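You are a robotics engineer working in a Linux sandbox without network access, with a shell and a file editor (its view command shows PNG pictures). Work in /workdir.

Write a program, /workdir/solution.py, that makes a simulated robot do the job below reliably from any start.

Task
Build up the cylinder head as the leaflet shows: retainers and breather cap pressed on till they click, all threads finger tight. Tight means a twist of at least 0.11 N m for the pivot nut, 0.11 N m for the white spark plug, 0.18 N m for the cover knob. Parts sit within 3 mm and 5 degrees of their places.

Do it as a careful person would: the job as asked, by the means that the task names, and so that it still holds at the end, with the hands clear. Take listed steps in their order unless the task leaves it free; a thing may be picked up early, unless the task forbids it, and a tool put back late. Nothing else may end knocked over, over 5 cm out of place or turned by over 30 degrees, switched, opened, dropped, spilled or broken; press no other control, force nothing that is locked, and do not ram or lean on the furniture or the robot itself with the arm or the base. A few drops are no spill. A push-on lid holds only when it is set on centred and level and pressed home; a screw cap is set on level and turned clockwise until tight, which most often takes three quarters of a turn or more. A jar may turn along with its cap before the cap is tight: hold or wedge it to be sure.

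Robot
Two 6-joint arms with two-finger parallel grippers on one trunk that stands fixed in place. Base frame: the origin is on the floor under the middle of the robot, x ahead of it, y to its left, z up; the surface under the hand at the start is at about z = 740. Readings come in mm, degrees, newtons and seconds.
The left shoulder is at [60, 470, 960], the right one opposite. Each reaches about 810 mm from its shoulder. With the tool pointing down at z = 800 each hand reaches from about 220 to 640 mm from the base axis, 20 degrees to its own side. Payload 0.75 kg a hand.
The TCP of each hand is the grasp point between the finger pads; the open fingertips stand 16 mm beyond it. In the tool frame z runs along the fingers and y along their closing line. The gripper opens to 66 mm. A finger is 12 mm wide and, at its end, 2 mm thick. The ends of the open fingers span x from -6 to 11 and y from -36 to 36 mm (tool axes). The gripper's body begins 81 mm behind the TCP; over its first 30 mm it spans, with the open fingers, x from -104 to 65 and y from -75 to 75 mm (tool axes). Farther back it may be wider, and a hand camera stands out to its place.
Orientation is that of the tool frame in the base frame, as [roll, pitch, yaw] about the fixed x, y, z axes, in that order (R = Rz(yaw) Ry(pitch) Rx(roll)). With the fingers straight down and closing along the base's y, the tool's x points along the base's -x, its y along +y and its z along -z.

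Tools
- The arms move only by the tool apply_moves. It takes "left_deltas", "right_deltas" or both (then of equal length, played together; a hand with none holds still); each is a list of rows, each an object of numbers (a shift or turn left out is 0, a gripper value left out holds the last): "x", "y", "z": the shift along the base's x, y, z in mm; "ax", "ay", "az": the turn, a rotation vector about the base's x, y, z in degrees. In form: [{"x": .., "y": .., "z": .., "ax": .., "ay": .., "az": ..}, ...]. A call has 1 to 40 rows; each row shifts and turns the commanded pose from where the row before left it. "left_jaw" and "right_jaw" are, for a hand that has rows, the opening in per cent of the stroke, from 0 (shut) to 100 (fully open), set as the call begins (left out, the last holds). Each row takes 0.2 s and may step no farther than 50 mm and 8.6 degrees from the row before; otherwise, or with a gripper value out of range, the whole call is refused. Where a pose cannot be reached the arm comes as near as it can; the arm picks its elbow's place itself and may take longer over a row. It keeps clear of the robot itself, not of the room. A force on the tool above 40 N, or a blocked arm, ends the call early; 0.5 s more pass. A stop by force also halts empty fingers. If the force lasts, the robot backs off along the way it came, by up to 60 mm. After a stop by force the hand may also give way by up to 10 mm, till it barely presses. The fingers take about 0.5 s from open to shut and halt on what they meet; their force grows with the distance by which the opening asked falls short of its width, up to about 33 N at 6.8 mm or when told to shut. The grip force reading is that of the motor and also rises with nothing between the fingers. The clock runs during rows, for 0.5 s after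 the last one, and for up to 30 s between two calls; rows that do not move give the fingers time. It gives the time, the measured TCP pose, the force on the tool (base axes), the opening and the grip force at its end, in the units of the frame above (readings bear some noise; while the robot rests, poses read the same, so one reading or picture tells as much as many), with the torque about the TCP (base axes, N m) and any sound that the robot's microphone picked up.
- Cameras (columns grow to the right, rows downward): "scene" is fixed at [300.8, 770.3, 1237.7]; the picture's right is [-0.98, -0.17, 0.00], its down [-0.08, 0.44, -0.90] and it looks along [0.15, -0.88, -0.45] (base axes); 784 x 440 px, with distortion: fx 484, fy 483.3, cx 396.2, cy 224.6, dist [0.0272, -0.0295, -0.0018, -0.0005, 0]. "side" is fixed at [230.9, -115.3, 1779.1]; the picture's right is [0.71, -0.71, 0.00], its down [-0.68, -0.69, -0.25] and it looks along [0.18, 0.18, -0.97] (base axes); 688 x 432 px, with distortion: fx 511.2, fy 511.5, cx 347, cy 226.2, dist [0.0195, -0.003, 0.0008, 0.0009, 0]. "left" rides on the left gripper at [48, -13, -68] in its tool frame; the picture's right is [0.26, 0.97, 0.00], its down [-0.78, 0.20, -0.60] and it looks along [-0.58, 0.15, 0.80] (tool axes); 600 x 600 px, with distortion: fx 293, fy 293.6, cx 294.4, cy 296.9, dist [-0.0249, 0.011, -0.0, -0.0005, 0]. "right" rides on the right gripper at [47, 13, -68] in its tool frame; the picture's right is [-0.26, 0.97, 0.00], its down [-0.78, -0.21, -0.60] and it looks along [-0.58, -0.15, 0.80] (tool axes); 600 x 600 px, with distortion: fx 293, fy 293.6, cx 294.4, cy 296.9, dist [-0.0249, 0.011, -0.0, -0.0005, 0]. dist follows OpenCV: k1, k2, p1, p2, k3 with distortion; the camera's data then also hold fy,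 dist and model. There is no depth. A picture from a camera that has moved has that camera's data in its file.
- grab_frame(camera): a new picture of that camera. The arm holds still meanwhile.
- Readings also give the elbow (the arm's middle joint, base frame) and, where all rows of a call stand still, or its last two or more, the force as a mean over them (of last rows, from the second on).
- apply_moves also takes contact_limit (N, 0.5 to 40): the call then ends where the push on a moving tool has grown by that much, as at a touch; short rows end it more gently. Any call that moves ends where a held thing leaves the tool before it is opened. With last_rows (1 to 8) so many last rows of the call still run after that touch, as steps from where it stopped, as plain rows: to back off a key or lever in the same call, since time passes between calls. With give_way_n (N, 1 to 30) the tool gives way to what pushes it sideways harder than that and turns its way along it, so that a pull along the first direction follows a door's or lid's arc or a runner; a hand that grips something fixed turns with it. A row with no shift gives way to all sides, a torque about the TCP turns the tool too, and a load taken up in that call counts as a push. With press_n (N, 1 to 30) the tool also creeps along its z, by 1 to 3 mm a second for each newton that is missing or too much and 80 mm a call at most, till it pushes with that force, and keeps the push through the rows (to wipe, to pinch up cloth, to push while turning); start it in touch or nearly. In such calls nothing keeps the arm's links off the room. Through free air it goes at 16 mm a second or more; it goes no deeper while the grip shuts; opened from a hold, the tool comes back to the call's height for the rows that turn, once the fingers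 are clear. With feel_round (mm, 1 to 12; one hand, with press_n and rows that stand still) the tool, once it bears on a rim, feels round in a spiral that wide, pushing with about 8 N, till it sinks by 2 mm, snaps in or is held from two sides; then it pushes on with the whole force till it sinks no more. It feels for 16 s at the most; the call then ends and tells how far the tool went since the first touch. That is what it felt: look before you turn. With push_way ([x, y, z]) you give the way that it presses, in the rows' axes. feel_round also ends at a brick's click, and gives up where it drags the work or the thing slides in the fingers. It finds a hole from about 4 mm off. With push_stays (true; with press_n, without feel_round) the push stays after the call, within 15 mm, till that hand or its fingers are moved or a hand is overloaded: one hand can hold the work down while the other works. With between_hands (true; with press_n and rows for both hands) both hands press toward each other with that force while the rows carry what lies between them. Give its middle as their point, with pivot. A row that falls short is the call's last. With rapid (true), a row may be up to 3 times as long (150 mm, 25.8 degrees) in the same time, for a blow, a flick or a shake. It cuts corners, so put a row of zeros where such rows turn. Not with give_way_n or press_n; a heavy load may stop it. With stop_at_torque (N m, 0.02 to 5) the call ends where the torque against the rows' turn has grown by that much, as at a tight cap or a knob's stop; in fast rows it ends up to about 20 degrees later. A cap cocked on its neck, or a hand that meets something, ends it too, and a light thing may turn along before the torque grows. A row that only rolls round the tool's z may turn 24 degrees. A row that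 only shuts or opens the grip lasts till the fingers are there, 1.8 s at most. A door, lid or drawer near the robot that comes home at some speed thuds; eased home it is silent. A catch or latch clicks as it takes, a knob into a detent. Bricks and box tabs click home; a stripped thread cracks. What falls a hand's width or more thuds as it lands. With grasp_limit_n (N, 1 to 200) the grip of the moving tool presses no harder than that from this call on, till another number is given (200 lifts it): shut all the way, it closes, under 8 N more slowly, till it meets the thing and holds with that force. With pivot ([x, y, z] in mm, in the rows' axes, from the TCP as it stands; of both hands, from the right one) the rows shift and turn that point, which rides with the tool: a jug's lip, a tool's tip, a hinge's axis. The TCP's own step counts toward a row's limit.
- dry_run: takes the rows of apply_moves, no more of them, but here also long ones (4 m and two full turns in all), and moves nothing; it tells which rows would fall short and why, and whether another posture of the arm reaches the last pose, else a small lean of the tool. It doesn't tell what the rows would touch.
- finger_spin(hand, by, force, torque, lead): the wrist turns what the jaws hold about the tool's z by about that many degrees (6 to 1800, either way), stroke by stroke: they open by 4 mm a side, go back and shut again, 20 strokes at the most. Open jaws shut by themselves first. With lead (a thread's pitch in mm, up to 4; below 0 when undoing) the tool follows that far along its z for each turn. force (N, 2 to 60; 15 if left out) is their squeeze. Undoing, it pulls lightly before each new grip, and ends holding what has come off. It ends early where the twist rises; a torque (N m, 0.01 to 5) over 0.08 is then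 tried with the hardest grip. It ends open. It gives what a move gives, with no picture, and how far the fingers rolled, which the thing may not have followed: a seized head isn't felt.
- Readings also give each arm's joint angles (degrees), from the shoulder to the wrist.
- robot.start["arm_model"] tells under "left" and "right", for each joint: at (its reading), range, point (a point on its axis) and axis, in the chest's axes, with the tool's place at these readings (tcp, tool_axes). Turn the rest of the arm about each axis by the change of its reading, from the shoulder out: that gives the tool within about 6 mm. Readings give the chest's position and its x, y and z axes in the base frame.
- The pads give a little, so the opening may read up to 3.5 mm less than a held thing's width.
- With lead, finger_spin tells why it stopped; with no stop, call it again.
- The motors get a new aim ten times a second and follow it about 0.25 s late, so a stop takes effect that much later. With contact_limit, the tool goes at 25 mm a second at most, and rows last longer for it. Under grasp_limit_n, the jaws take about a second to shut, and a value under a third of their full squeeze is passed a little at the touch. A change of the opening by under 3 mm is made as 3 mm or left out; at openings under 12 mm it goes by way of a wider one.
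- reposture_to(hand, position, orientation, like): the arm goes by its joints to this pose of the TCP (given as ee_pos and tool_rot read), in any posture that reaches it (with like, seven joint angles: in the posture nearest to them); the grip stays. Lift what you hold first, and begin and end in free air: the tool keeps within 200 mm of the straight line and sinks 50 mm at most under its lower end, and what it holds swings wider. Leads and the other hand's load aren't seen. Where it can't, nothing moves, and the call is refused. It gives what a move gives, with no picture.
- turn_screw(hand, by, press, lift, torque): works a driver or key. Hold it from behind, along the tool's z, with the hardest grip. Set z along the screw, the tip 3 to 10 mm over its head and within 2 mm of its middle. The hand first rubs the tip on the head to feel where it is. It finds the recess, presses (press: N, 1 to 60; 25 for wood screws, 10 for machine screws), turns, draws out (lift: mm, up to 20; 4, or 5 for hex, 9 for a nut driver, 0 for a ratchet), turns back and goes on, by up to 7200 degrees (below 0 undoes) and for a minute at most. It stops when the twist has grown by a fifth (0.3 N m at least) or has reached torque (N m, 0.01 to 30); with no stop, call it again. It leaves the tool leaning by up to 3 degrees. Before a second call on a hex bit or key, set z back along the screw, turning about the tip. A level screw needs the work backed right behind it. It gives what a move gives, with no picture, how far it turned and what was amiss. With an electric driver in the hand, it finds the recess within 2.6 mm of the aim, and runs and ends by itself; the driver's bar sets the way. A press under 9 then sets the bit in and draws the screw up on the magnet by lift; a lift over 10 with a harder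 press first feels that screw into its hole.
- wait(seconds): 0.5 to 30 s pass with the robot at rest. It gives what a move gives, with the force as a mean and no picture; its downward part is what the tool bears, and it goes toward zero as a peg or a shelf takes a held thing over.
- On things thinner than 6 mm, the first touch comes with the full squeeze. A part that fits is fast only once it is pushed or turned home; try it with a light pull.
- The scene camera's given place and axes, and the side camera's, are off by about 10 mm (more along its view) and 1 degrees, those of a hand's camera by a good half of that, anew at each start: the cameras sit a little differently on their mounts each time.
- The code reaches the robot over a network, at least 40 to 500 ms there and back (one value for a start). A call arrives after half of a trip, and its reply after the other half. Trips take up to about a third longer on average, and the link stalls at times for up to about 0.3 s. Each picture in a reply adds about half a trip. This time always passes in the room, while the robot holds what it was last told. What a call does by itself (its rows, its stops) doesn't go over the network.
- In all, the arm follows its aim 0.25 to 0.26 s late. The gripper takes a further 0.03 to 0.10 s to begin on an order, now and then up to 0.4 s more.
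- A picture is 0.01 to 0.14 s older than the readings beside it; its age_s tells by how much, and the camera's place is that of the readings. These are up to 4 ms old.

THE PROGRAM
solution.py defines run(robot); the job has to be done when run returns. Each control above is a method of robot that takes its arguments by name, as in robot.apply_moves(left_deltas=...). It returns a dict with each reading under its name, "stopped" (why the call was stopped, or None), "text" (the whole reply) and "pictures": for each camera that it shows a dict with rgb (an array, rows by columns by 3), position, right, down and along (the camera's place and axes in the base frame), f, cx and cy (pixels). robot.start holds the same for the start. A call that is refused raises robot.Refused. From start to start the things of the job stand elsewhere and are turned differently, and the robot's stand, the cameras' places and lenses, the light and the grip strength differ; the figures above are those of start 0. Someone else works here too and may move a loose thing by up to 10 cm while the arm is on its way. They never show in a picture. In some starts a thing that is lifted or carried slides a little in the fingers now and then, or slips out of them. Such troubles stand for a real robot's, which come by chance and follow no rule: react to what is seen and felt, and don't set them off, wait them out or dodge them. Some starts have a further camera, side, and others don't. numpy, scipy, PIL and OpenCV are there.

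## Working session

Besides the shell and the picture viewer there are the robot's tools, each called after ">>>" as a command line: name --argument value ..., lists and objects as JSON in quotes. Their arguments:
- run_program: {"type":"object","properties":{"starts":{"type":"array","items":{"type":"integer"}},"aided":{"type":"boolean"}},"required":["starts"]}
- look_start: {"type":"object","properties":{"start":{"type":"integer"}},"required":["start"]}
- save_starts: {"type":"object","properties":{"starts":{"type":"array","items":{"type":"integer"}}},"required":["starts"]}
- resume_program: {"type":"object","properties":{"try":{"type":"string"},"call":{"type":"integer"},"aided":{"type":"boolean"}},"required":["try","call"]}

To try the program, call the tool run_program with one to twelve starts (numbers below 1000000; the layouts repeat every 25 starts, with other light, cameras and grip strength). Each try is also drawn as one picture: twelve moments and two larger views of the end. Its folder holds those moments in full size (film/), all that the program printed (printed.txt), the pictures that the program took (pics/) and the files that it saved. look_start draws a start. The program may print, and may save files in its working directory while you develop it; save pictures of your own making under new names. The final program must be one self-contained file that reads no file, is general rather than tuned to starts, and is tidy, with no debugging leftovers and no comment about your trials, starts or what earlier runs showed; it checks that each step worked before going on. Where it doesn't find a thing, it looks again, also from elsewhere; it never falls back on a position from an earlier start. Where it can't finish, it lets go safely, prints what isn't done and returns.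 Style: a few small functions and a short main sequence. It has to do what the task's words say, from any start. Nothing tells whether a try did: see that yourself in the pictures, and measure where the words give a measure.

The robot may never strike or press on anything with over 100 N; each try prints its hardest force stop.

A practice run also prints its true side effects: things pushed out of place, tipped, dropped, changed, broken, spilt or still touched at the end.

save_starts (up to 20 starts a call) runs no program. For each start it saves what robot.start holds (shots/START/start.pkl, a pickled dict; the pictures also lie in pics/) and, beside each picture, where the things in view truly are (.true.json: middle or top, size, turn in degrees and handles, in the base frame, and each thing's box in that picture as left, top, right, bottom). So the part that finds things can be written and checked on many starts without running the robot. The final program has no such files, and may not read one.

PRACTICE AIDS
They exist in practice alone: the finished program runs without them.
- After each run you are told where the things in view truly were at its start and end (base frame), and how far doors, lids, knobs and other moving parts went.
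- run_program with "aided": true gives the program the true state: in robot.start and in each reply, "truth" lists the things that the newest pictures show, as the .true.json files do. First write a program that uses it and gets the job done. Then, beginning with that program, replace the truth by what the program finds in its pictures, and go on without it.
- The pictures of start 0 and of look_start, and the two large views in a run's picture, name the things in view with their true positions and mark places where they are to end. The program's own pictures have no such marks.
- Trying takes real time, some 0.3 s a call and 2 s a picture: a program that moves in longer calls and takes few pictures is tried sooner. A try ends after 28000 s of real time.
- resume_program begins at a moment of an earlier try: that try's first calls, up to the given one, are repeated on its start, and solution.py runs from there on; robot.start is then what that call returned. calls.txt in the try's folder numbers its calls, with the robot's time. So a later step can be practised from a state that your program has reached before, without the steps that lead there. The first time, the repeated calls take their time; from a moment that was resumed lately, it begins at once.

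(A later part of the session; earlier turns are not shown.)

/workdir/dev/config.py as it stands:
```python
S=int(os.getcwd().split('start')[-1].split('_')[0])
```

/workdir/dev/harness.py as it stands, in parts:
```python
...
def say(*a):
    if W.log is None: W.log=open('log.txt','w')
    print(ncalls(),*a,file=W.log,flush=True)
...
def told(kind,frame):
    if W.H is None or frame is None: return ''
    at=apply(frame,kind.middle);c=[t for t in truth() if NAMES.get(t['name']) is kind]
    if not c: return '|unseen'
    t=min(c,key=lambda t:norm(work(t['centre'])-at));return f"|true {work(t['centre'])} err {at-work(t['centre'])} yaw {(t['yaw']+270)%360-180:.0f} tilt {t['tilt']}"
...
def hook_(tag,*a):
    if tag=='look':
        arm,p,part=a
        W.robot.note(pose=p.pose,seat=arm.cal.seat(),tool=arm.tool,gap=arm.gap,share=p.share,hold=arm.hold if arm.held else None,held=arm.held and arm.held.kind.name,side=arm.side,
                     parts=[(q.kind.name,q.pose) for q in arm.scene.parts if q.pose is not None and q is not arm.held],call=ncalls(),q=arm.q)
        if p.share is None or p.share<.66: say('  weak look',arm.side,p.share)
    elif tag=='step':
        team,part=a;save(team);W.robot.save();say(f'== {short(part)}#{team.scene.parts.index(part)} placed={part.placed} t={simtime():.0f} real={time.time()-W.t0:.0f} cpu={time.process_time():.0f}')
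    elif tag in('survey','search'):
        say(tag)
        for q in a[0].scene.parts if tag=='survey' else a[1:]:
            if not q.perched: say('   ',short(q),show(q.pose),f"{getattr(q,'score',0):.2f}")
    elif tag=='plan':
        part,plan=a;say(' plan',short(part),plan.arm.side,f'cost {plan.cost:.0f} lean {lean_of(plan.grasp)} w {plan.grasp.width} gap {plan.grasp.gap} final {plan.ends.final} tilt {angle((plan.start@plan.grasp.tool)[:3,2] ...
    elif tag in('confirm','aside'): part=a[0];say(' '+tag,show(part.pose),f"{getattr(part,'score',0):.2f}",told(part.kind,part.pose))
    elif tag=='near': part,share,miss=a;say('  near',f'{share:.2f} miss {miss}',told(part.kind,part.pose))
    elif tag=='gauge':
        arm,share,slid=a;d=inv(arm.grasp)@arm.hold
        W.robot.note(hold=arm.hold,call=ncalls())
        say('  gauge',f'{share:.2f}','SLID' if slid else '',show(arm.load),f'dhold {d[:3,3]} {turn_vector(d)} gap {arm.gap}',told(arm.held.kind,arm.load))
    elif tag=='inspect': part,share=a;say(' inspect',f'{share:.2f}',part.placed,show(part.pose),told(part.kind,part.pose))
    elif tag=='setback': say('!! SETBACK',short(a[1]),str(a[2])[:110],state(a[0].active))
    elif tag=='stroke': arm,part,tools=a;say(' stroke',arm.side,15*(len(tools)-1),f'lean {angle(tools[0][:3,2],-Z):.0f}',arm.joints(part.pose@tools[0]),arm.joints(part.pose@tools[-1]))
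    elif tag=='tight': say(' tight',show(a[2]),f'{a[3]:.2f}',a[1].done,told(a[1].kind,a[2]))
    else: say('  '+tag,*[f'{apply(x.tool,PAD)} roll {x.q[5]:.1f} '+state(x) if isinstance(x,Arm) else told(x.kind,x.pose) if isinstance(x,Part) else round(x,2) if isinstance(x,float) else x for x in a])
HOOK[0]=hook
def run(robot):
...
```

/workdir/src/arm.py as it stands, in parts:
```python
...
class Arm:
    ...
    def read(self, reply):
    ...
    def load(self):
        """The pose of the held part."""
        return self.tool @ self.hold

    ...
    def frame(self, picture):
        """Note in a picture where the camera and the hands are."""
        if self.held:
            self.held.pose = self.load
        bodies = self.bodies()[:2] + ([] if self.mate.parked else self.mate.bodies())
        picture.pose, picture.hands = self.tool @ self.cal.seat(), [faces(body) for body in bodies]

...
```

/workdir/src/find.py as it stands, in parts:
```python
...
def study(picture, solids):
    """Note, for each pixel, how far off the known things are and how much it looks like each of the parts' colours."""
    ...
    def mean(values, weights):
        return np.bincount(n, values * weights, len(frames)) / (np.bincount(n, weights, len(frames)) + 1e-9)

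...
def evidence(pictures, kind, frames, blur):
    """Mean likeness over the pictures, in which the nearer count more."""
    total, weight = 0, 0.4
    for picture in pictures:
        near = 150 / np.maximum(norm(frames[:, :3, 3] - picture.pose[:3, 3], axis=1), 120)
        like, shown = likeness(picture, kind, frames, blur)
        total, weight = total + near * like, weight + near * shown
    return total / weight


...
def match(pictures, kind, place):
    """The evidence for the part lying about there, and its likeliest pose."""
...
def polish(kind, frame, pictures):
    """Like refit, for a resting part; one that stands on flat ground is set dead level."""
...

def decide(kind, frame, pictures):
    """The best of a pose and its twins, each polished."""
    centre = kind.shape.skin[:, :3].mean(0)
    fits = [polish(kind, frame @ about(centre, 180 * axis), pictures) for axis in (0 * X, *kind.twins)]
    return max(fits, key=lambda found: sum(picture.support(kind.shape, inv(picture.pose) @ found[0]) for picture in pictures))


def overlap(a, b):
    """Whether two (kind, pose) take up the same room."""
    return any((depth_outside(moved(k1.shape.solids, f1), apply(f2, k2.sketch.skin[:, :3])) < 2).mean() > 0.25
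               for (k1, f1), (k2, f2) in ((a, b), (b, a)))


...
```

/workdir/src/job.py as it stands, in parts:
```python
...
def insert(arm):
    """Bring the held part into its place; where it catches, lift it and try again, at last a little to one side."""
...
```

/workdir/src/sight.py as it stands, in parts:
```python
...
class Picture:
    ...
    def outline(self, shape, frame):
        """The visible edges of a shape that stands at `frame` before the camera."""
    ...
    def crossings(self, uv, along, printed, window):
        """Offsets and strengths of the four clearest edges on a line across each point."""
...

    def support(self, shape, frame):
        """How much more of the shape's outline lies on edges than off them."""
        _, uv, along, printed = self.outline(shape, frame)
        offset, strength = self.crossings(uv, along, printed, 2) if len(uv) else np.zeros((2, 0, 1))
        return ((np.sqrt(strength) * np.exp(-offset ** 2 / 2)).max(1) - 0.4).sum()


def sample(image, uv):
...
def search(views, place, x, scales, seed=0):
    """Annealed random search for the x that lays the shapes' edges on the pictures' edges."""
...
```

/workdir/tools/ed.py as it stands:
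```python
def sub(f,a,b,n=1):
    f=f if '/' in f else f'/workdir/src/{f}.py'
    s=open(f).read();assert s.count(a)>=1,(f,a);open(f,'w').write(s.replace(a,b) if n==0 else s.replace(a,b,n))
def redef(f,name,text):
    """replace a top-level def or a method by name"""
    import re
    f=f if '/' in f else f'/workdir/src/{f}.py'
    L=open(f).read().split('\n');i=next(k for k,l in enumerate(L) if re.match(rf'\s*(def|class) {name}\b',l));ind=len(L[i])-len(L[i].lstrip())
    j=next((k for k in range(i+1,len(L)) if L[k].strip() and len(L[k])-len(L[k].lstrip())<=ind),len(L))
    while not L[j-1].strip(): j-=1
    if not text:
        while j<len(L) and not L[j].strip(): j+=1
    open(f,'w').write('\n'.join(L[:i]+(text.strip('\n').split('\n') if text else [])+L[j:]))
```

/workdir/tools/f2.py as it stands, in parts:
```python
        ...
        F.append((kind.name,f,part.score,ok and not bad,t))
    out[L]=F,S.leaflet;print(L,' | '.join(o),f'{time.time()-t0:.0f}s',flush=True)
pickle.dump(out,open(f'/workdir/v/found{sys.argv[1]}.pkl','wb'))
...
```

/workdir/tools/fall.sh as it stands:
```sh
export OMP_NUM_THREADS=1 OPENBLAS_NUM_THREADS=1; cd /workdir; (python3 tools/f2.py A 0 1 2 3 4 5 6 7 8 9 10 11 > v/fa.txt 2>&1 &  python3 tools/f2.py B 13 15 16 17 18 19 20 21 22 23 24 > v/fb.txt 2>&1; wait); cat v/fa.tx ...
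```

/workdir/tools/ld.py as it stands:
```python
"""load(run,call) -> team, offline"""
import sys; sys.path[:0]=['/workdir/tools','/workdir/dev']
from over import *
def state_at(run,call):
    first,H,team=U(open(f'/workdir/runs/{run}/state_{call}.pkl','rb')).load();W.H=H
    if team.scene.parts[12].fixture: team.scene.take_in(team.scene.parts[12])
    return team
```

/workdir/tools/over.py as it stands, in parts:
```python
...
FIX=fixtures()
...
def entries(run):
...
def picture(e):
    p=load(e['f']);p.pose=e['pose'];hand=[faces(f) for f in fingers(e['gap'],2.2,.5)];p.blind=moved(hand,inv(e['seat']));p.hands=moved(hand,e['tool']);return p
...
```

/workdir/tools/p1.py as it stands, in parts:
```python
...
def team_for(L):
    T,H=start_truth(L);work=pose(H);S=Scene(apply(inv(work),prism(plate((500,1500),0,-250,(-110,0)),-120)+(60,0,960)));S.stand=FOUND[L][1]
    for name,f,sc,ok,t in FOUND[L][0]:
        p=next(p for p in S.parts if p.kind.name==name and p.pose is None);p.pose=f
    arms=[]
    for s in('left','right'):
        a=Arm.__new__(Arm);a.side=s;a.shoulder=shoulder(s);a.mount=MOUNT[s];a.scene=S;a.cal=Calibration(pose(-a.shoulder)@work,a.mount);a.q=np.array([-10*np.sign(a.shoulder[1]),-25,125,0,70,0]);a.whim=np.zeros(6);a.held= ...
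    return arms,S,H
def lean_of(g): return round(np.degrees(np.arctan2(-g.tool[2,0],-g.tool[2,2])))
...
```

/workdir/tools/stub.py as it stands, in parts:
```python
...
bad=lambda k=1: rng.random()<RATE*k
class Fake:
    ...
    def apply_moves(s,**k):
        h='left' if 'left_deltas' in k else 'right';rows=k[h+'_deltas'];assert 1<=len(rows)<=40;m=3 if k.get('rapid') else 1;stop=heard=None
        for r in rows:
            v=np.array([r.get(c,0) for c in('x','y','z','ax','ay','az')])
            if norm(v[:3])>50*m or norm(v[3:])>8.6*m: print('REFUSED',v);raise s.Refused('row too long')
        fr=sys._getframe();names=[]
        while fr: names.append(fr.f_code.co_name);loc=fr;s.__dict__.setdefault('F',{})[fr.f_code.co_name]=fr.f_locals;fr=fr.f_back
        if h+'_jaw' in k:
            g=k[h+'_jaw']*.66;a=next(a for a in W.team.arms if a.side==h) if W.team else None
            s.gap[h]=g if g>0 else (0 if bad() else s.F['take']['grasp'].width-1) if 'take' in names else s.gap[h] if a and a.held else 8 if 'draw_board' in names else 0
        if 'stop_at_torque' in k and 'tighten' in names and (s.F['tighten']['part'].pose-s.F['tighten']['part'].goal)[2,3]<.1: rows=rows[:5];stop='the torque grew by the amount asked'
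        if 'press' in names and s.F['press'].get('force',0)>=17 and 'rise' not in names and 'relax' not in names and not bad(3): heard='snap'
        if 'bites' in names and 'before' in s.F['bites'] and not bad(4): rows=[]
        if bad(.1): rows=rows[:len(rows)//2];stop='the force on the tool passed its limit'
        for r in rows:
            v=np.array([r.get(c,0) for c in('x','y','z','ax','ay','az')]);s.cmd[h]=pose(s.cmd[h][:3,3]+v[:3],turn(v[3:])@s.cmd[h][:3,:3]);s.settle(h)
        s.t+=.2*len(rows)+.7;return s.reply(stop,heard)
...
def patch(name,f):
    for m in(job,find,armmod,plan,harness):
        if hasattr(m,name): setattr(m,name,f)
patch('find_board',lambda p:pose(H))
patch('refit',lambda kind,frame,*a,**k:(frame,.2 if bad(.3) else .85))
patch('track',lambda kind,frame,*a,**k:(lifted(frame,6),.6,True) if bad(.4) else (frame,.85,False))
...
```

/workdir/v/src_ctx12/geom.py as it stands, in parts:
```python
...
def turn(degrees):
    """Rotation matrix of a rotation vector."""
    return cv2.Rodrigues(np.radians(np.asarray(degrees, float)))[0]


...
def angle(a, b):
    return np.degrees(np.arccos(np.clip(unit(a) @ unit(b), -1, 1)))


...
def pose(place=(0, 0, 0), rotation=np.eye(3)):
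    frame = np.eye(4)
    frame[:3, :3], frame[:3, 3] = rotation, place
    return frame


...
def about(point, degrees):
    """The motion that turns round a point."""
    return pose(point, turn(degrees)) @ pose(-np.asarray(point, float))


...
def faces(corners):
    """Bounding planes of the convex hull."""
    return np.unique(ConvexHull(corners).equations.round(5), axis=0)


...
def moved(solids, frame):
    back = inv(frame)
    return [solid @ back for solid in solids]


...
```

```bash
cd /workdir; cat > tools/tw3.py <<'E'
"""twins in the close pictures of runs: tw3.py KIND prefix..."""
import sys,re; sys.path[:0]=['/workdir/tools']
from ld import *
k=globals()[sys.argv[1]];w=k.name.split()[-1]
for d in sorted(sum((glob.glob(f'/workdir/runs/{a}*') for a in sys.argv[2:]),[])):
    lines=open(d+'/log.txt').read().splitlines();calls=[];cur=None
    for l in lines:
        if m:=re.match(r'\d+  plan (\w+)',l): cur=m[1]
        if (m:=re.match(r'(\d+)  confirm',l)) and cur==w: calls.append((int(m[1]),re.search(r'tilt (\d+)$',l)))
    if not calls: continue
    try: E=entries(d)
    except Exception as e: print(d,e);continue
    for n,tt in calls:
        e=E[n];p=picture(e);nx=[E[c] for c in sorted(E) if c>n][:1]
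        fs=[f for m,f in (nx[0] if nx and not nx[0]['held'] else e)['parts'] if m==k.name]
        if not fs: continue
        F=min(fs,key=lambda f:norm(f[:3,3]-e['tool'][:3,3]));study(p,FIX.solids+[faces(TABLE)])
        p.blind=moved(p.hands+FIX.solids,inv(p.pose))
        centre=k.shape.skin[:,:3].mean(0);o=[]
        for axis in (0*X,*k.twins):
            f,sh=polish(k,F@about(centre,180*axis),[p]);s=p.support(k.shape,inv(p.pose)@f);m=len(p.outline(k.shape,inv(p.pose)@f)[0]);ev=evidence([p],k,f[None],.6)[0]
            o.append(f"t{angle(f[:3,2],Z):3.0f} {s:4.0f} m{s/max(m,1):.2f} e{ev:.2f} ={s/max(m,1)+ev:.2f}")
        print(d.split('/')[-1],n,'true',tt and tt[1],' | '.join(o),flush=True)
E
export OMP_NUM_THREADS=1 OPENBLAS_NUM_THREADS=1; (python3 tools/tw3.py ROCKER 023 024 025 026 > v/a.txt 2>&1 & python3 tools/tw3.py NUT 023 024 025 026 > v/b.txt 2>&1; wait); cat v/a.txt v/b.txt;  python3 tools/tw3.py COVER 022 024 025 026
```

```text
023_start26 1260 true 0 t  0   23 m0.11 e0.39 =0.50 | t176   48 m0.19 e0.43 =0.62 | t171  -11 m-0.05 e0.23 =0.18 | t  0    7 m0.03 e0.27 =0.30
023_start26 1262 true 0 t  0   17 m0.08 e0.42 =0.50 | t178   24 m0.10 e0.46 =0.55 | t176  -36 m-0.14 e0.02 =-0.13 | t  0  -18 m-0.08 e0.20 =0.12
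023_start34 931 true 0 t  0   65 m0.29 e0.54 =0.83 | t178   20 m0.08 e0.42 =0.50 | t176  -27 m-0.11 e0.03 =-0.08 | t  0  -24 m-0.11 e0.18 =0.07
023_start34 963 true 0 t  0  -13 m-0.09 e-0.13 =-0.22 | t177  -32 m-0.15 e-0.16 =-0.31 | t171  -12 m-0.06 e-0.10 =-0.16 | t  0  -12 m-0.08 e-0.15 =-0.23
023_start34 965 true 0 t  0   -5 m-0.03 e-0.17 =-0.20 | t170   -9 m-0.04 e-0.16 =-0.20 | t173  -14 m-0.06 e-0.13 =-0.19 | t  0  -20 m-0.11 e-0.12 =-0.23
023_start36 947 true 0 t  0   95 m0.47 e0.58 =1.05 | t172   23 m0.11 e0.39 =0.50 | t175   -3 m-0.01 e-0.00 =-0.01 | t  0  -11 m-0.06 e0.06 =0.00
023_start38 808 true 0 t  0   63 m0.30 e0.57 =0.87 | t173   28 m0.11 e0.45 =0.56 | t174  -21 m-0.09 e0.01 =-0.07 | t  0  -22 m-0.10 e0.04 =-0.06
023_start38 918 true 0 t  0   32 m0.15 e0.46 =0.61 | t175   38 m0.15 e0.50 =0.65 | t176  -29 m-0.11 e0.25 =0.14 | t  0  -26 m-0.13 e0.28 =0.15
023_start38 1048 true 90 t 76   35 m0.20 e0.41 =0.61 | t103   46 m0.26 e0.44 =0.70 | t101   24 m0.15 e0.43 =0.57 | t 83    9 m0.03 e0.28 =0.32
023_start38 1050 true 90 t 89   67 m0.25 e0.40 =0.65 | t 91   73 m0.29 e0.42 =0.71 | t 90    5 m0.02 e0.23 =0.25 | t 90   -3 m-0.01 e0.21 =0.20
023_start38 1052 true 90 t 93   53 m0.21 e0.36 =0.57 | t 90   76 m0.30 e0.43 =0.73 | t 89   29 m0.11 e0.32 =0.43 | t 92    8 m0.03 e0.25 =0.28
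023_start38 1054 true 90 t 64   -1 m-0.01 e0.34 =0.33 | t113   15 m0.08 e0.36 =0.43 | t116  -18 m-0.11 e0.20 =0.08 | t 68  -40 m-0.15 e0.19 =0.05
023_start38 1058 true 90 t 71   39 m0.15 e0.38 =0.53 | t110   23 m0.13 e0.35 =0.48 | t110  -10 m-0.06 e0.19 =0.13 | t 72  -32 m-0.12 e0.20 =0.08
023_start38 1060 true 90 t 89   64 m0.25 e0.47 =0.72 | t 91   79 m0.31 e0.44 =0.75 | t 90   16 m0.06 e0.26 =0.32 | t 85   19 m0.07 e0.32 =0.39
023_start38 1062 true 90 t108   45 m0.26 e0.49 =0.75 | t 71   34 m0.20 e0.46 =0.66 | t 74   -1 m-0.00 e0.22 =0.22 | t103   -3 m-0.01 e0.31 =0.30
023_start38 1064 true 90 t 89   81 m0.31 e0.36 =0.67 | t 92   62 m0.24 e0.33 =0.57 | t 89   31 m0.12 e0.24 =0.36 | t 91   30 m0.12 e0.23 =0.35
023_start38 1068 true 90 t 87   76 m0.29 e0.37 =0.67 | t 93   58 m0.23 e0.35 =0.57 | t 89   28 m0.11 e0.28 =0.39 | t 89   19 m0.07 e0.17 =0.25
023_start38 1085 true 176 t  0    0 m0.00 e0.00 =0.00 | t180    0 m0.00 e0.00 =0.00 | t180    0 m0.00 e0.00 =0.00 | t  0    0 m0.00 e0.00 =0.00
023_start38 1087 true 176 t  0    0 m0.00 e0.00 =0.00 | t180    0 m0.00 e0.00 =0.00 | t180    0 m0.00 e0.00 =0.00 | t  0    0 m0.00 e0.00 =0.00
023_start38 1106 true 176 t175   70 m0.27 e0.54 =0.80 | t  0   35 m0.17 e0.44 =0.61 | t  0  -15 m-0.07 e0.18 =0.11 | t175  -14 m-0.06 e0.20 =0.15
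023_start38 1109 true 176 t  0   45 m0.22 e0.53 =0.75 | t174   67 m0.31 e0.57 =0.88 | t176  -35 m-0.18 e0.09 =-0.09 | t  0  -35 m-0.18 e0.02 =-0.16
023_start38 1112 true 176 t174   66 m0.25 e0.52 =0.77 | t  0   29 m0.14 e0.40 =0.54 | t  0  -19 m-0.09 e0.20 =0.10 | t176  -30 m-0.12 e0.24 =0.12
023_start38 1115 true 176 t  0   48 m0.24 e0.56 =0.79 | t176   71 m0.32 e0.58 =0.90 | t176  -35 m-0.14 e0.08 =-0.07 | t  0  -32 m-0.16 e0.02 =-0.14
023_start38 1119 true 176 t  0   29 m0.14 e0.42 =0.56 | t174   66 m0.25 e0.52 =0.77 | t174   -9 m-0.04 e0.17 =0.13 | t  0  -23 m-0.11 e0.18 =0.07
023_start42 955 true 0 t  0   86 m0.42 e0.53 =0.95 | t175   38 m0.15 e0.44 =0.60 | t175  -28 m-0.11 e0.10 =-0.02 | t  0  -15 m-0.07 e0.21 =0.14
026_start77 201 true 0 t  0   83 m0.40 e0.52 =0.92 | t171  -10 m-0.04 e0.30 =0.25 | t176  -12 m-0.05 e0.17 =0.13 | t  0  -22 m-0.11 e0.13 =0.02
026_start77 222 true 0 t  0   20 m0.10 e0.43 =0.52 | t176   -8 m-0.03 e0.29 =0.26 | t175  -23 m-0.10 e0.16 =0.07 | t  0  -28 m-0.13 e0.16 =0.03
026_start86 211 true 0 t  0   65 m0.33 e0.58 =0.91 | t177   32 m0.13 e0.49 =0.62 | t177  -30 m-0.12 e0.14 =0.02 | t  0  -27 m-0.14 e0.12 =-0.02
026_start86 234 true 0 t  0   76 m0.37 e0.55 =0.92 | t177   27 m0.11 e0.47 =0.58 | t177  -36 m-0.15 e0.05 =-0.10 | t  0   -3 m-0.02 e0.19 =0.18
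026_start88 418 true 0 t  0   75 m0.35 e0.56 =0.91 | t174   10 m0.04 e0.36 =0.40 | t176  -44 m-0.18 e-0.01 =-0.19 | t  0  -30 m-0.14 e0.04 =-0.10
026_start88 467 true 0 t  0   59 m0.28 e0.56 =0.84 | t177   22 m0.09 e0.46 =0.54 | t172   -7 m-0.03 e0.00 =-0.03 | t  0  -15 m-0.07 e0.13 =0.06
026_start98 399 true 0 t  0   68 m0.33 e0.54 =0.87 | t172   12 m0.07 e0.44 =0.50 | t177  -21 m-0.08 e0.08 =-0.00 | t  0  -24 m-0.12 e0.04 =-0.08
026_start98 432 true 90 t 89   -4 m-0.01 e0.20 =0.19 | t 91   -7 m-0.05 e0.16 =0.12 | t 90  -18 m-0.11 e0.08 =-0.03 | t 90  -14 m-0.09 e0.09 =0.00
026_start98 434 true 90 t 92  -21 m-0.08 e0.06 =-0.02 | t 86  -15 m-0.09 e0.03 =-0.06 | t 86   -4 m-0.03 e-0.00 =-0.03 | t 93   -2 m-0.01 e0.04 =0.03
026_start98 436 true 90 t 91   66 m0.26 e0.43 =0.69 | t 90   77 m0.28 e0.35 =0.63 | t 89   50 m0.18 e0.26 =0.44 | t 90   38 m0.15 e0.20 =0.35
026_start98 438 true 90 t 94   22 m0.09 e0.42 =0.51 | t 85   52 m0.19 e0.42 =0.61 | t 84   44 m0.16 e0.40 =0.56 | t 95   26 m0.10 e0.37 =0.47
026_start98 463 true 176 t  0   12 m0.06 e0.33 =0.39 | t175   29 m0.11 e0.39 =0.50 | t178   -6 m-0.02 e0.27 =0.25 | t  0  -21 m-0.11 e0.20 =0.09
026_start98 465 true 176 t176   55 m0.21 e0.47 =0.68 | t  0   -9 m-0.04 e0.38 =0.34 | t  0  -33 m-0.16 e0.14 =-0.01 | t174  -22 m-0.09 e0.18 =0.09
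026_start98 467 true 176 t175   68 m0.26 e0.49 =0.75 | t  0    8 m0.04 e0.36 =0.39 | t  0  -28 m-0.13 e0.12 =-0.01 | t178  -23 m-0.09 e0.20 =0.11
026_start98 485 true 176 t  0    5 m0.02 e0.45 =0.47 | t175   33 m0.13 e0.47 =0.60 | t166  -37 m-0.15 e0.16 =0.01 | t  0  -26 m-0.13 e0.12 =-0.01
026_start98 487 true 176 t  0   21 m0.11 e0.48 =0.59 | t176   53 m0.24 e0.51 =0.75 | t177  -15 m-0.06 e0.16 =0.11 | t  0  -25 m-0.12 e0.12 =-0.00
026_start98 585 true 176 t174   43 m0.18 e0.47 =0.65 | t  0   11 m0.06 e0.43 =0.48 | t  0  -27 m-0.14 e0.11 =-0.03 | t180  -31 m-0.13 e0.14 =0.01
026_start98 587 true 176 t  0   20 m0.10 e0.49 =0.60 | t174   54 m0.22 e0.52 =0.75 | t176  -32 m-0.13 e0.12 =-0.01 | t  0  -34 m-0.17 e0.07 =-0.10
026_start98 589 true 176 t  0   35 m0.17 e0.50 =0.68 | t176   68 m0.27 e0.54 =0.81 | t178  -40 m-0.16 e0.13 =-0.03 | t  0  -29 m-0.14 e0.10 =-0.05
026_start98 685 true 176 t  0   -7 m-0.03 e0.34 =0.30 | t174   12 m0.05 e0.48 =0.52 | t176  -45 m-0.17 e0.16 =-0.02 | t  0  -34 m-0.17 e0.17 =0.00
026_start98 832 true 176 t174   71 m0.27 e0.54 =0.81 | t  0   -6 m-0.03 e0.37 =0.35 | t  0  -21 m-0.10 e0.15 =0.05 | t171  -30 m-0.12 e0.12 =-0.00
026_start98 834 true 176 t175   71 m0.27 e0.49 =0.76 | t  0   13 m0.06 e0.37 =0.44 | t  0  -12 m-0.06 e0.15 =0.09 | t176    5 m0.02 e0.24 =0.26
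026_start98 854 true 176 t  0  -15 m-0.08 e0.28 =0.21 | t166   83 m0.34 e0.58 =0.93 | t177  -33 m-0.13 e0.11 =-0.02 | t  0  -27 m-0.14 e0.15 =0.01
026_start98 856 true 176 t  0  -10 m-0.05 e0.36 =0.31 | t175   58 m0.22 e0.52 =0.74 | t174  -27 m-0.10 e0.18 =0.07 | t  0  -17 m-0.08 e0.16 =0.07
023_start26 1292 true 0 t  0   36 m0.25 e0.44 =0.69 | t180  -12 m-0.09 e0.28 =0.19
023_start26 1294 true 0 t  0   37 m0.25 e0.48 =0.74 | t180   -7 m-0.05 e0.21 =0.16
023_start34 1053 true 0 t  0   55 m0.37 e0.56 =0.92 | t180  -10 m-0.08 e0.29 =0.21
023_start34 1082 true 180 t  0  -13 m-0.11 e-0.50 =-0.62 | t180  -16 m-0.15 e-0.51 =-0.66
023_start34 1095 true 180 t  0  -22 m-0.17 e-0.54 =-0.71 | t180   -6 m-0.06 e-0.45 =-0.51
023_start34 1108 true 180 t  0  -15 m-0.14 e-0.53 =-0.67 | t180  -14 m-0.15 e-0.59 =-0.74
023_start34 1110 true 180 t  0  -11 m-0.11 e-0.52 =-0.63 | t180   -8 m-0.08 e-0.54 =-0.62
023_start34 1112 true 180 t  0  -12 m-0.12 e-0.47 =-0.59 | t180   -5 m-0.05 e-0.51 =-0.56
023_start34 1120 true 180 t  0  -11 m-0.08 e-0.51 =-0.59 | t180  -16 m-0.14 e-0.51 =-0.65
023_start34 1122 true 180 t  0  -15 m-0.10 e-0.53 =-0.64 | t180  -21 m-0.18 e-0.55 =-0.74
023_start34 1127 true 180 t 21  -24 m-0.18 e-0.53 =-0.71 | t158  -10 m-0.16 e-0.55 =-0.72
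023_start34 1129 true 180 t 20  -39 m-0.23 e-0.60 =-0.83 | t163  -31 m-0.23 e-0.61 =-0.84
023_start34 1135 true 180 t 13  -34 m-0.20 e-0.57 =-0.77 | t170   -1 m-0.01 e-0.48 =-0.48
023_start34 1137 true 180 t 21  -35 m-0.25 e-0.60 =-0.85 | t158  -28 m-0.31 e-0.59 =-0.90
023_start34 1139 true 180 t 19  -20 m-0.12 e-0.56 =-0.68 | t166   -3 m-0.02 e-0.47 =-0.50
023_start34 1144 true 180 t 14  -45 m-0.26 e-0.61 =-0.87 | t160  -32 m-0.24 e-0.56 =-0.80
023_start34 1158 true 180 t180   36 m0.33 e0.15 =0.48 | t  0  -20 m-0.14 e-0.14 =-0.28
023_start34 1160 true 180 t180   33 m0.26 e0.39 =0.65 | t  0    2 m0.01 e0.10 =0.11
023_start34 1180 true 97 t 98   48 m0.39 e0.29 =0.68 | t 80    2 m0.02 e0.15 =0.16
023_start34 1182 true 97 t 96   40 m0.24 e0.39 =0.62 | t 77   24 m0.15 e0.34 =0.49
023_start36 970 true 0 t  0   48 m0.32 e0.49 =0.81 | t180  -12 m-0.10 e0.28 =0.19
023_start38 1253 true 0 t  0   44 m0.30 e0.46 =0.76 | t180   -3 m-0.02 e0.33 =0.31
023_start42 978 true 0 t  0   57 m0.39 e0.48 =0.87 | t180   16 m0.14 e0.29 =0.43
025_start52 26 true 0 t  0   51 m0.34 e0.48 =0.82 | t180   -8 m-0.06 e0.27 =0.21
025_start53 27 true 0 t  0   47 m0.33 e0.47 =0.80 | t180   15 m0.13 e0.32 =0.45
025_start61 26 true 0 t  0   30 m0.20 e0.47 =0.67 | t180  -11 m-0.09 e0.23 =0.14
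026_start77 267 true 0 t  0   44 m0.30 e0.46 =0.76 | t180   -7 m-0.05 e0.29 =0.24
026_start77 269 true 0 t  0   47 m0.32 e0.42 =0.74 | t180   -3 m-0.03 e0.25 =0.23
026_start77 387 true 0 t  3   59 m0.38 e0.48 =0.86 | t172   -7 m-0.04 e0.23 =0.19
026_start77 389 true 0 t  3   61 m0.36 e0.46 =0.82 | t172   19 m0.12 e0.32 =0.43
026_start86 263 true 0 t  0   26 m0.18 e0.47 =0.64 | t180  -24 m-0.18 e0.23 =0.05
026_start86 338 true 0 t  0   59 m0.40 e0.49 =0.89 | t180   -9 m-0.07 e0.26 =0.19
026_start88 504 true 0 t  0   44 m0.30 e0.46 =0.76 | t180    2 m0.02 e0.31 =0.33
026_start88 626 true 180 t  0    8 m0.05 e-0.11 =-0.06 | t180   39 m0.32 e0.00 =0.32
026_start88 656 true 0 t  0  -22 m-0.16 e-0.06 =-0.22 | t180  -28 m-0.22 e-0.24 =-0.46
026_start88 667 true 0 t  0  -18 m-0.13 e0.03 =-0.10 | t180  -30 m-0.24 e-0.15 =-0.39
026_start88 680 true 0 t  0  -19 m-0.14 e0.08 =-0.06 | t180  -28 m-0.22 e-0.11 =-0.33
026_start88 690 true 0 t  0  -26 m-0.18 e-0.07 =-0.25 | t180  -27 m-0.21 e-0.08 =-0.29
026_start88 703 true 0 t  0  -17 m-0.12 e0.10 =-0.02 | t180  -24 m-0.19 e-0.05 =-0.24
026_start88 716 true 0 t  0  -19 m-0.14 e0.06 =-0.08 | t180  -27 m-0.21 e-0.09 =-0.30
026_start88 728 true 0 t  0  -19 m-0.14 e-0.03 =-0.17 | t180  -26 m-0.21 e-0.02 =-0.23
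026_start88 738 true 0 t  0  -21 m-0.16 e-0.05 =-0.20 | t180  -28 m-0.22 e-0.24 =-0.46
026_start98 881 true 0 t  0   50 m0.35 e0.50 =0.85 | t180   15 m0.13 e0.33 =0.46
026_start98 945 true 0 t  0   40 m0.27 e0.43 =0.70 | t180  -14 m-0.11 e0.25 =0.14
022_start26 218 true 0 t  1  103 m0.24 e0.33 =0.57 | t  1   56 m0.13 e0.31 =0.44
026_start77 770 true 0 t  0  130 m0.31 e0.36 =0.67 | t  0   63 m0.14 e0.32 =0.46
026_start86 543 true 0 t  1   77 m0.23 e0.29 =0.52 | t  1   22 m0.06 e0.25 =0.31
```

```bash
cd /workdir; cat > /tmp/e.py <<'E'
import sys; sys.path.insert(0,'/workdir/tools')
from ed import *
redef('find','decide','''
def decide(kind, frame, pictures):
    """The best of a pose and its twins, each polished; one that lies as such parts do has a head start."""
    def worth(frame):
        usual = min(abs(frame[2, 2] - rest[2, 2]) for rest in kind.rests) < 0.5
        support = np.concatenate([picture.support(kind.shape, inv(picture.pose) @ frame) for picture in pictures] + [[0]])
        return support.mean() + evidence(pictures, kind, frame[None], 0.6)[0] + 0.11 * usual

    centre = kind.shape.skin[:, :3].mean(0)
    fits = [polish(kind, frame @ about(centre, 180 * axis), pictures) for axis in (0 * X, *kind.twins)]
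    return max(fits, key=lambda found: worth(found[0]))
''')
redef('sight','support','''
    def support(self, shape, frame):
        """For each point of the shape's outline, how well it lies on an edge."""
        _, uv, along, printed = self.outline(shape, frame)
        offset, strength = self.crossings(uv, along, printed, 2) if len(uv) else np.zeros((2, 0, 1))
        return (np.sqrt(strength) * np.exp(-offset ** 2 / 2)).max(1)
''')
f='/workdir/dev/harness.py'
sub(f,"arm,share,slid=a;d=","arm,share,slid,npic=a;d=")
sub(f,"say('  gauge',f'{share:.2f}',","say('  gauge',f'{share:.2f}/{npic}',")
sub(f,"    if tag=='look':","    if tag=='lead': pass\n    elif tag=='watch': say('  watch',a[0].side,None if a[1] is None else (a[1]@a[0].mount-a[2])[:3,3])\n    elif tag in('rocker','straight'): say('  '+tag,f'yaw {a[1]:.1f} {a[2]:.2f}',told(ROCKER,a[0].pose))\n    elif tag=='look':")
sub(f,"HOOK[0]=hook","HOOK[0]=hook;job.print=lambda *a:None")
sub(f,"if p.share is None or p.share<.66","if p.share<.66")
f='/workdir/tools/stub.py'
sub(f,"if 'stop_at_torque' in k and 'tighten' in names and (s.F['tighten']['part'].pose-s.F['tighten']['part'].goal)[2,3]<.1","if 'stop_at_torque' in k and 'tighten' in names and (s.F['tighten']['part'].pose-s.F['tighten']['part'].goal)[2,3]<.1")
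sub(f,"patch('refit',lambda kind,frame,*a,**k:(frame,.2 if bad(.3) else .85))","patch('refit',lambda kind,frame,*a,**k:(frame@pose(rotation=turn(4*Z*(kind is ROCKER and bad(2)))),.2 if bad(.3) else .85))")
sub('/workdir/tools/p1.py',"    return arms,S,H","    arms[0].mate,arms[1].mate=arms[::-1]\n    for a in arms: a.parked=True;a.gap=66\n    return arms,S,H")
E
python3 /tmp/e.py; sh tools/fall.sh
```

```text
0 plug 0.13?6.8/101:90 | knob 0.31?3.1/84:81 19s
1 arm 0.66?2.9/17:0/y-1 | nut 0.28?1.5/152:43 22s
2  27s
3  27s
4 plug 0.07?12.7/89:90 26s
5  26s
6  26s
7  26s
Traceback (most recent call last):
  File "/workdir/tools/f2.py", line 10, in <module>
    t0=time.time();P,T=survey(L);S=Scene(prism(plate((500,1300),0,-50,(-520,0)),90));S.place_leaflet(P);S.locate([p for p in S.parts if not p.perched],P);o=[];F=[]
                                                                                                        ~~~~~~~~^^^^^^^^^^^^^^^^^^^^^^^^^^^^^^^^^^^^^^^^^
  File "/workdir/src/find.py", line 391, in locate
    leads += self.leads(kind, pictures, [*hints, *places], least)
  File "/workdir/src/find.py", line 371, in leads
    frame, share = decide(kind, frame, best_views(pictures, middle))
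                   ~~~~~~^^^^^^^^^^^^^^^^^^^^^^^^^^^^^^^^^^^^^^^^^^^
  File "/workdir/src/find.py", line 287, in decide
    return max(fits, key=lambda found: worth(found[0]))
  File "/workdir/src/find.py", line 287, in <lambda>
    return max(fits, key=lambda found: worth(found[0]))
                                       ~~~~~^^^^^^^^^^
  File "/workdir/src/find.py", line 283, in worth
    return support.mean() + evidence(pictures, kind, frame[None], 0.6)[0] + 0.11 * usual
                            ~~~~~~~~~~~~~~~~~~~~~~~~~~~~~~~~~~~~~~~~~~^^^
TypeError: 'float' object is not subscriptable
13  19s
15  22s
16  26s
17 knob 0.24?18.8/91:92 | cap 0.16?6.2/98:90 26s
18  25s
19  25s
20 plug NONE 27s
21  25s
22  26s
23  24s
Traceback (most recent call last):
  File "/workdir/tools/f2.py", line 10, in <module>
    t0=time.time();P,T=survey(L);S=Scene(prism(plate((500,1300),0,-50,(-520,0)),90));S.place_leaflet(P);S.locate([p for p in S.parts if not p.perched],P);o=[];F=[]
                                                                                                        ~~~~~~~~^^^^^^^^^^^^^^^^^^^^^^^^^^^^^^^^^^^^^^^^^
  File "/workdir/src/find.py", line 391, in locate
    leads += self.leads(kind, pictures, [*hints, *places], least)
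  File "/workdir/src/find.py", line 371, in leads
    frame, share = decide(kind, frame, best_views(pictures, middle))
                   ~~~~~~^^^^^^^^^^^^^^^^^^^^^^^^^^^^^^^^^^^^^^^^^^^
  File "/workdir/src/find.py", line 287, in decide
    return max(fits, key=lambda found: worth(found[0]))
  File "/workdir/src/find.py", line 287, in <lambda>
    return max(fits, key=lambda found: worth(found[0]))
                                       ~~~~~^^^^^^^^^^
  File "/workdir/src/find.py", line 283, in worth
    return support.mean() + evidence(pictures, kind, frame[None], 0.6)[0] + 0.11 * usual
                            ~~~~~~~~~~~~~~~~~~~~~~~~~~~~~~~~~~~~~~~~~~^^^
TypeError: 'float' object is not subscriptable
```

```bash
cd /workdir; cat > /tmp/e.py <<'E'
import sys; sys.path.insert(0,'/workdir/tools')
from ed import *
sub('find',"    total, weight = 0, 0.4\n    for picture in pictures:\n        near","    total, weight = np.zeros(len(frames)), 0.4\n    for picture in pictures:\n        near")
E
python3 /tmp/e.py; export OMP_NUM_THREADS=1 OPENBLAS_NUM_THREADS=1; (sh tools/fall.sh) 
```

```text
0 plug 0.13?6.8/101:90 | knob 0.31?3.1/84:81 25s
1 arm 0.66?2.9/17:0/y-1 | nut 0.28?1.5/152:43 25s
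2  25s
3  28s
4 plug 0.07?12.7/89:90 24s
5  23s
6  20s
7  24s
8  23s
9  22s
10 knob 0.32XX(194,-38) 23s
11  22s
13  24s
15  25s
16  25s
17 knob 0.24?18.8/91:92 | cap 0.16?6.2/98:90 26s
18  23s
19  23s
20 plug NONE 20s
21  22s
22  24s
23  21s
24 nut 0.26?3.2/0:90 25s
```

```bash
cd /workdir; cat dev/config.py; echo "" > dev/config.py; export OMP_NUM_THREADS=1 OPENBLAS_NUM_THREADS=1; (timeout 500 python3 tools/stub.py 2 0 > v/a.txt 2>&1 & timeout 500 python3 tools/stub.py 23 0.05 > v/b.txt 2>&1; wait); tail -20 v/a.txt v/b.txt
```

```text
S=int(os.getcwd().split('start')[-1].split('_')[0])tail: option used in invalid context -- 2
```

```bash
cd /workdir; tail -n 20 v/a.txt; tail -n 20 v/b.txt; grep -c . /tmp/stub/x_start2/log.txt; grep -n "hook error\|SETBACK\|Traceback" /tmp/stub/x_start2/log.txt /tmp/stub/x_start23/log.txt | cut -c1-170 | head -60; grep "==\|watch" /tmp/stub/x_start2/log.txt
```

```text
^^^^^^^^^^^^^^^
  File "/workdir/src/find.py", line 332, in <genexpr>
    self.table, self.tub, self.deck, self.stand = (apply(back, corners) for corners in (self.table, self.tub, self.deck, self.stand))
                                                   ~~~~~^^^^^^^^^^^^^^^
  File "/workdir/src/geom.py", line 52, in apply
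    return np.asarray(points, float) @ frame[:3, :3].T + frame[:3, 3]
           ~~~~~~~~~~~~~~~~~~~~~~~~~~^~~~~~~~~~~~~~~~~
ValueError: matmul: Input operand 1 has a mismatch in its core dimension 0, with gufunc signature (n?,k),(k,m?)->(n?,m?) (size 3 is different from 4)


^^^^^^^^^^^^^^^
  File "/workdir/src/find.py", line 332, in <genexpr>
    self.table, self.tub, self.deck, self.stand = (apply(back, corners) for corners in (self.table, self.tub, self.deck, self.stand))
                                                   ~~~~~^^^^^^^^^^^^^^^
  File "/workdir/src/geom.py", line 52, in apply
    return np.asarray(points, float) @ frame[:3, :3].T + frame[:3, 3]
           ~~~~~~~~~~~~~~~~~~~~~~~~~~^~~~~~~~~~~~~~~~~
ValueError: matmul: Input operand 1 has a mismatch in its core dimension 0, with gufunc signature (n?,k),(k,m?)->(n?,m?) (size 3 is different from 4)


34
/tmp/stub/x_start2/log.txt:15:24 Traceback (most recent call last):
/tmp/stub/x_start23/log.txt:15:24 Traceback (most recent call last):
```

```bash
cd /workdir; sed -i 's/out\[L\]=F,S.leaflet/out[L]=F,S.stand/' tools/f2.py; cat > /tmp/e.py <<'E'
import pickle,numpy as np
from scipy.spatial import HalfspaceIntersection
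from scipy.optimize import linprog
import sys; sys.path[:0]=['/workdir/tools']
for n in 'AB':
    D=pickle.load(open(f'/workdir/v/found{n}.pkl','rb'))
    for L,(F,S) in D.items():
        if S.shape[1]==4:
            r=linprog([0,0,0,-1],A_ub=np.c_[S[:,:3],np.ones(len(S))],b_ub=-S[:,3],bounds=(None,None))
            D[L]=F,np.unique(HalfspaceIntersection(S,r.x[:3]).intersections.round(1),axis=0)
    pickle.dump(D,open(f'/workdir/v/found{n}.pkl','wb'))
E
python3 /tmp/e.py; cat > tools/st2.sh <<'E'
export OMP_NUM_THREADS=1 OPENBLAS_NUM_THREADS=1; cd /workdir
(timeout 550 python3 tools/stub.py $1 $2 > v/a.txt 2>&1 & timeout 550 python3 tools/stub.py $3 $4 > v/b.txt 2>&1; wait)
tail -n 8 v/a.txt; tail -n 8 v/b.txt
for s in $1 $3; do echo "-- $s"; grep -A8 "hook error\|Traceback" /tmp/stub/x_start$s/log.txt | tail -n 20; grep "SETBACK" /tmp/stub/x_start$s/log.txt | sed 's/ F \[.*//; s/^[0-9]* !! SETBACK//' | sort | uniq -c; done
E
sh tools/st2.sh 2 0 23 0.05;  grep "==\|watch" /tmp/stub/x_start2/log.txt
```

```text
not done ['nut', 'nut', 'plug', 'gasket', 'cover', 'knob', 'cap']
1716 END t=2008 real=103 not done: ['nut', 'nut', 'plug', 'gasket', 'cover', 'knob', 'cap']
not done ['arm', 'nut', 'nut', 'plug', 'gasket', 'cover', 'knob', 'cap']
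1238 END t=1571 real=141 not done: ['arm', 'nut', 'nut', 'plug', 'gasket', 'cover', 'knob', 'cap']
-- 2
     15  nut the hand does not come free
      2  rod the push rod can't be put there as it is held
      6  rod the push rod does not go in
      2  rod the push rod does not lie as was thought
-- 23
      2  arm the fingers did not close on the rocker arm
      1  arm the force on the tool passed its limit
     12  arm the rocker arm does not lie as was thought
      1  rod the push rod can't be put there as it is held
      3  rod the push rod does not go in
      1  rod the push rod does not lie as was thought
56 == spring#0 placed=False t=87 real=9 cpu=10
66 == spring#0 placed=False t=102 real=10 cpu=11
67   watch left [-157.7  139.2  133. ]
86 == spring#1 placed=False t=123 real=11 cpu=12
96 == spring#1 placed=False t=138 real=12 cpu=13
97   watch left [-157.7  139.2  133. ]
116 == retainer#2 placed=False t=159 real=13 cpu=14
126 == retainer#2 placed=False t=177 real=14 cpu=16
127   watch left [-128.6  110.2   84.9]
143 == retainer#2 placed=True t=196 real=15 cpu=17
152 == retainer#3 placed=False t=212 real=16 cpu=17
161 == retainer#3 placed=False t=222 real=17 cpu=18
162   watch left [-157.7  139.2  102.6]
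178 == retainer#3 placed=True t=241 real=18 cpu=19
187 == rod#4 placed=False t=256 real=18 cpu=20
196 == rod#4 placed=False t=267 real=20 cpu=21
197   watch left [-13.1 209.9 195. ]
345 == rod#4 placed=False t=390 real=21 cpu=23
351   watch left [-13.1 209.9 195. ]
499 == rod#4 placed=False t=521 real=24 cpu=25
505   watch left [-79.9 247.9 216.7]
638 == rod#4 placed=False t=641 real=26 cpu=27
644 == rod#4 placed=False t=651 real=27 cpu=28
655 == rod#4 placed=False t=664 real=27 cpu=28
658 == rod#4 placed=False t=667 real=28 cpu=29
665 == rod#4 placed=False t=683 real=29 cpu=30
675 == rod#4 placed=False t=700 real=31 cpu=32
676   watch left [-56.3 159.7 177.3]
716 == rod#5 placed=False t=741 real=34 cpu=35
726 == rod#5 placed=False t=759 real=35 cpu=36
727   watch left [-157.7  139.2  195. ]
857 == rod#5 placed=False t=873 real=38 cpu=39
863   watch left [-157.7  139.2  195. ]
996 == rod#5 placed=False t=993 real=40 cpu=41
1002   watch left [-66.9 199.4 195. ]
1132 == rod#5 placed=False t=1111 real=42 cpu=42
1138 == rod#5 placed=False t=1121 real=42 cpu=43
1149 == rod#5 placed=False t=1134 real=43 cpu=44
1152 == rod#5 placed=False t=1141 real=44 cpu=45
1159 == rod#5 placed=False t=1163 real=46 cpu=47
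1169 == rod#5 placed=False t=1182 real=49 cpu=50
1170   watch left [-66.9 199.4 195. ]
1192 == arm#6 placed=False t=1209 real=52 cpu=52
1202 == arm#6 placed=False t=1227 real=54 cpu=54
1203   watch left [-11.1 209.9 117. ]
1219 == arm#7 placed=False t=1248 real=55 cpu=56
1229 == arm#7 placed=False t=1267 real=57 cpu=57
1230   watch left [-64.9 199.4 117. ]
1246 == nut#8 placed=False t=1288 real=58 cpu=59
1256 == nut#8 placed=False t=1307 real=60 cpu=61
1257   watch left [-66.9 199.4  98.6]
1275 == nut#8 placed=False t=1334 real=61 cpu=62
1288 == nut#8 placed=False t=1353 real=63 cpu=63
1289   watch left [-66.9 199.4  98.6]
1307 == nut#8 placed=False t=1380 real=64 cpu=64
1320 == nut#8 placed=False t=1399 real=65 cpu=66
1321   watch left [-157.7  139.2   98.6]
1339 == nut#8 placed=False t=1427 real=66 cpu=67
1351 == nut#8 placed=False t=1452 real=68 cpu=69
1352   watch left [-13.1 209.9  98.6]
1370 == nut#8 placed=False t=1480 real=69 cpu=70
1382 == nut#8 placed=False t=1498 real=71 cpu=71
1383   watch left [-13.1 209.9  98.6]
1401 == nut#8 placed=False t=1526 real=72 cpu=72
1414 == nut#8 placed=False t=1546 real=74 cpu=74
1415   watch left [-13.1 209.9  98.6]
1433 == nut#8 placed=False t=1574 real=75 cpu=75
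1445 == nut#8 placed=False t=1593 real=76 cpu=76
1446   watch left [-13.1 209.9  98.6]
1464 == nut#8 placed=False t=1621 real=77 cpu=78
1476 == nut#8 placed=False t=1639 real=79 cpu=79
1477   watch left [-13.1 209.9  98.6]
1495 == nut#8 placed=False t=1667 real=80 cpu=80
1507 == nut#8 placed=False t=1687 real=82 cpu=82
1508   watch left [-13.1 209.9  98.6]
1526 == nut#8 placed=False t=1715 real=83 cpu=83
1538 == nut#8 placed=False t=1734 real=85 cpu=85
1539   watch left [-13.1 209.9  98.6]
1557 == nut#8 placed=False t=1761 real=86 cpu=86
1570 == nut#8 placed=False t=1781 real=88 cpu=88
1571   watch left [-193.2  174.7  120.3]
1589 == nut#8 placed=False t=1809 real=89 cpu=89
1603 == nut#8 placed=False t=1837 real=94 cpu=94
1604   watch left [-116.3  175.3   98.6]
1622 == nut#8 placed=False t=1865 real=95 cpu=95
1634 == nut#8 placed=False t=1884 real=97 cpu=97
1635   watch left [-13.1 209.9  98.6]
1653 == nut#8 placed=False t=1912 real=98 cpu=98
1665 == nut#8 placed=False t=1930 real=99 cpu=99
1666   watch left [-13.1 209.9  98.6]
1684 == nut#8 placed=False t=1959 real=100 cpu=100
1696 == nut#8 placed=False t=1977 real=102 cpu=102
1697   watch left [-13.1 209.9  98.6]
```

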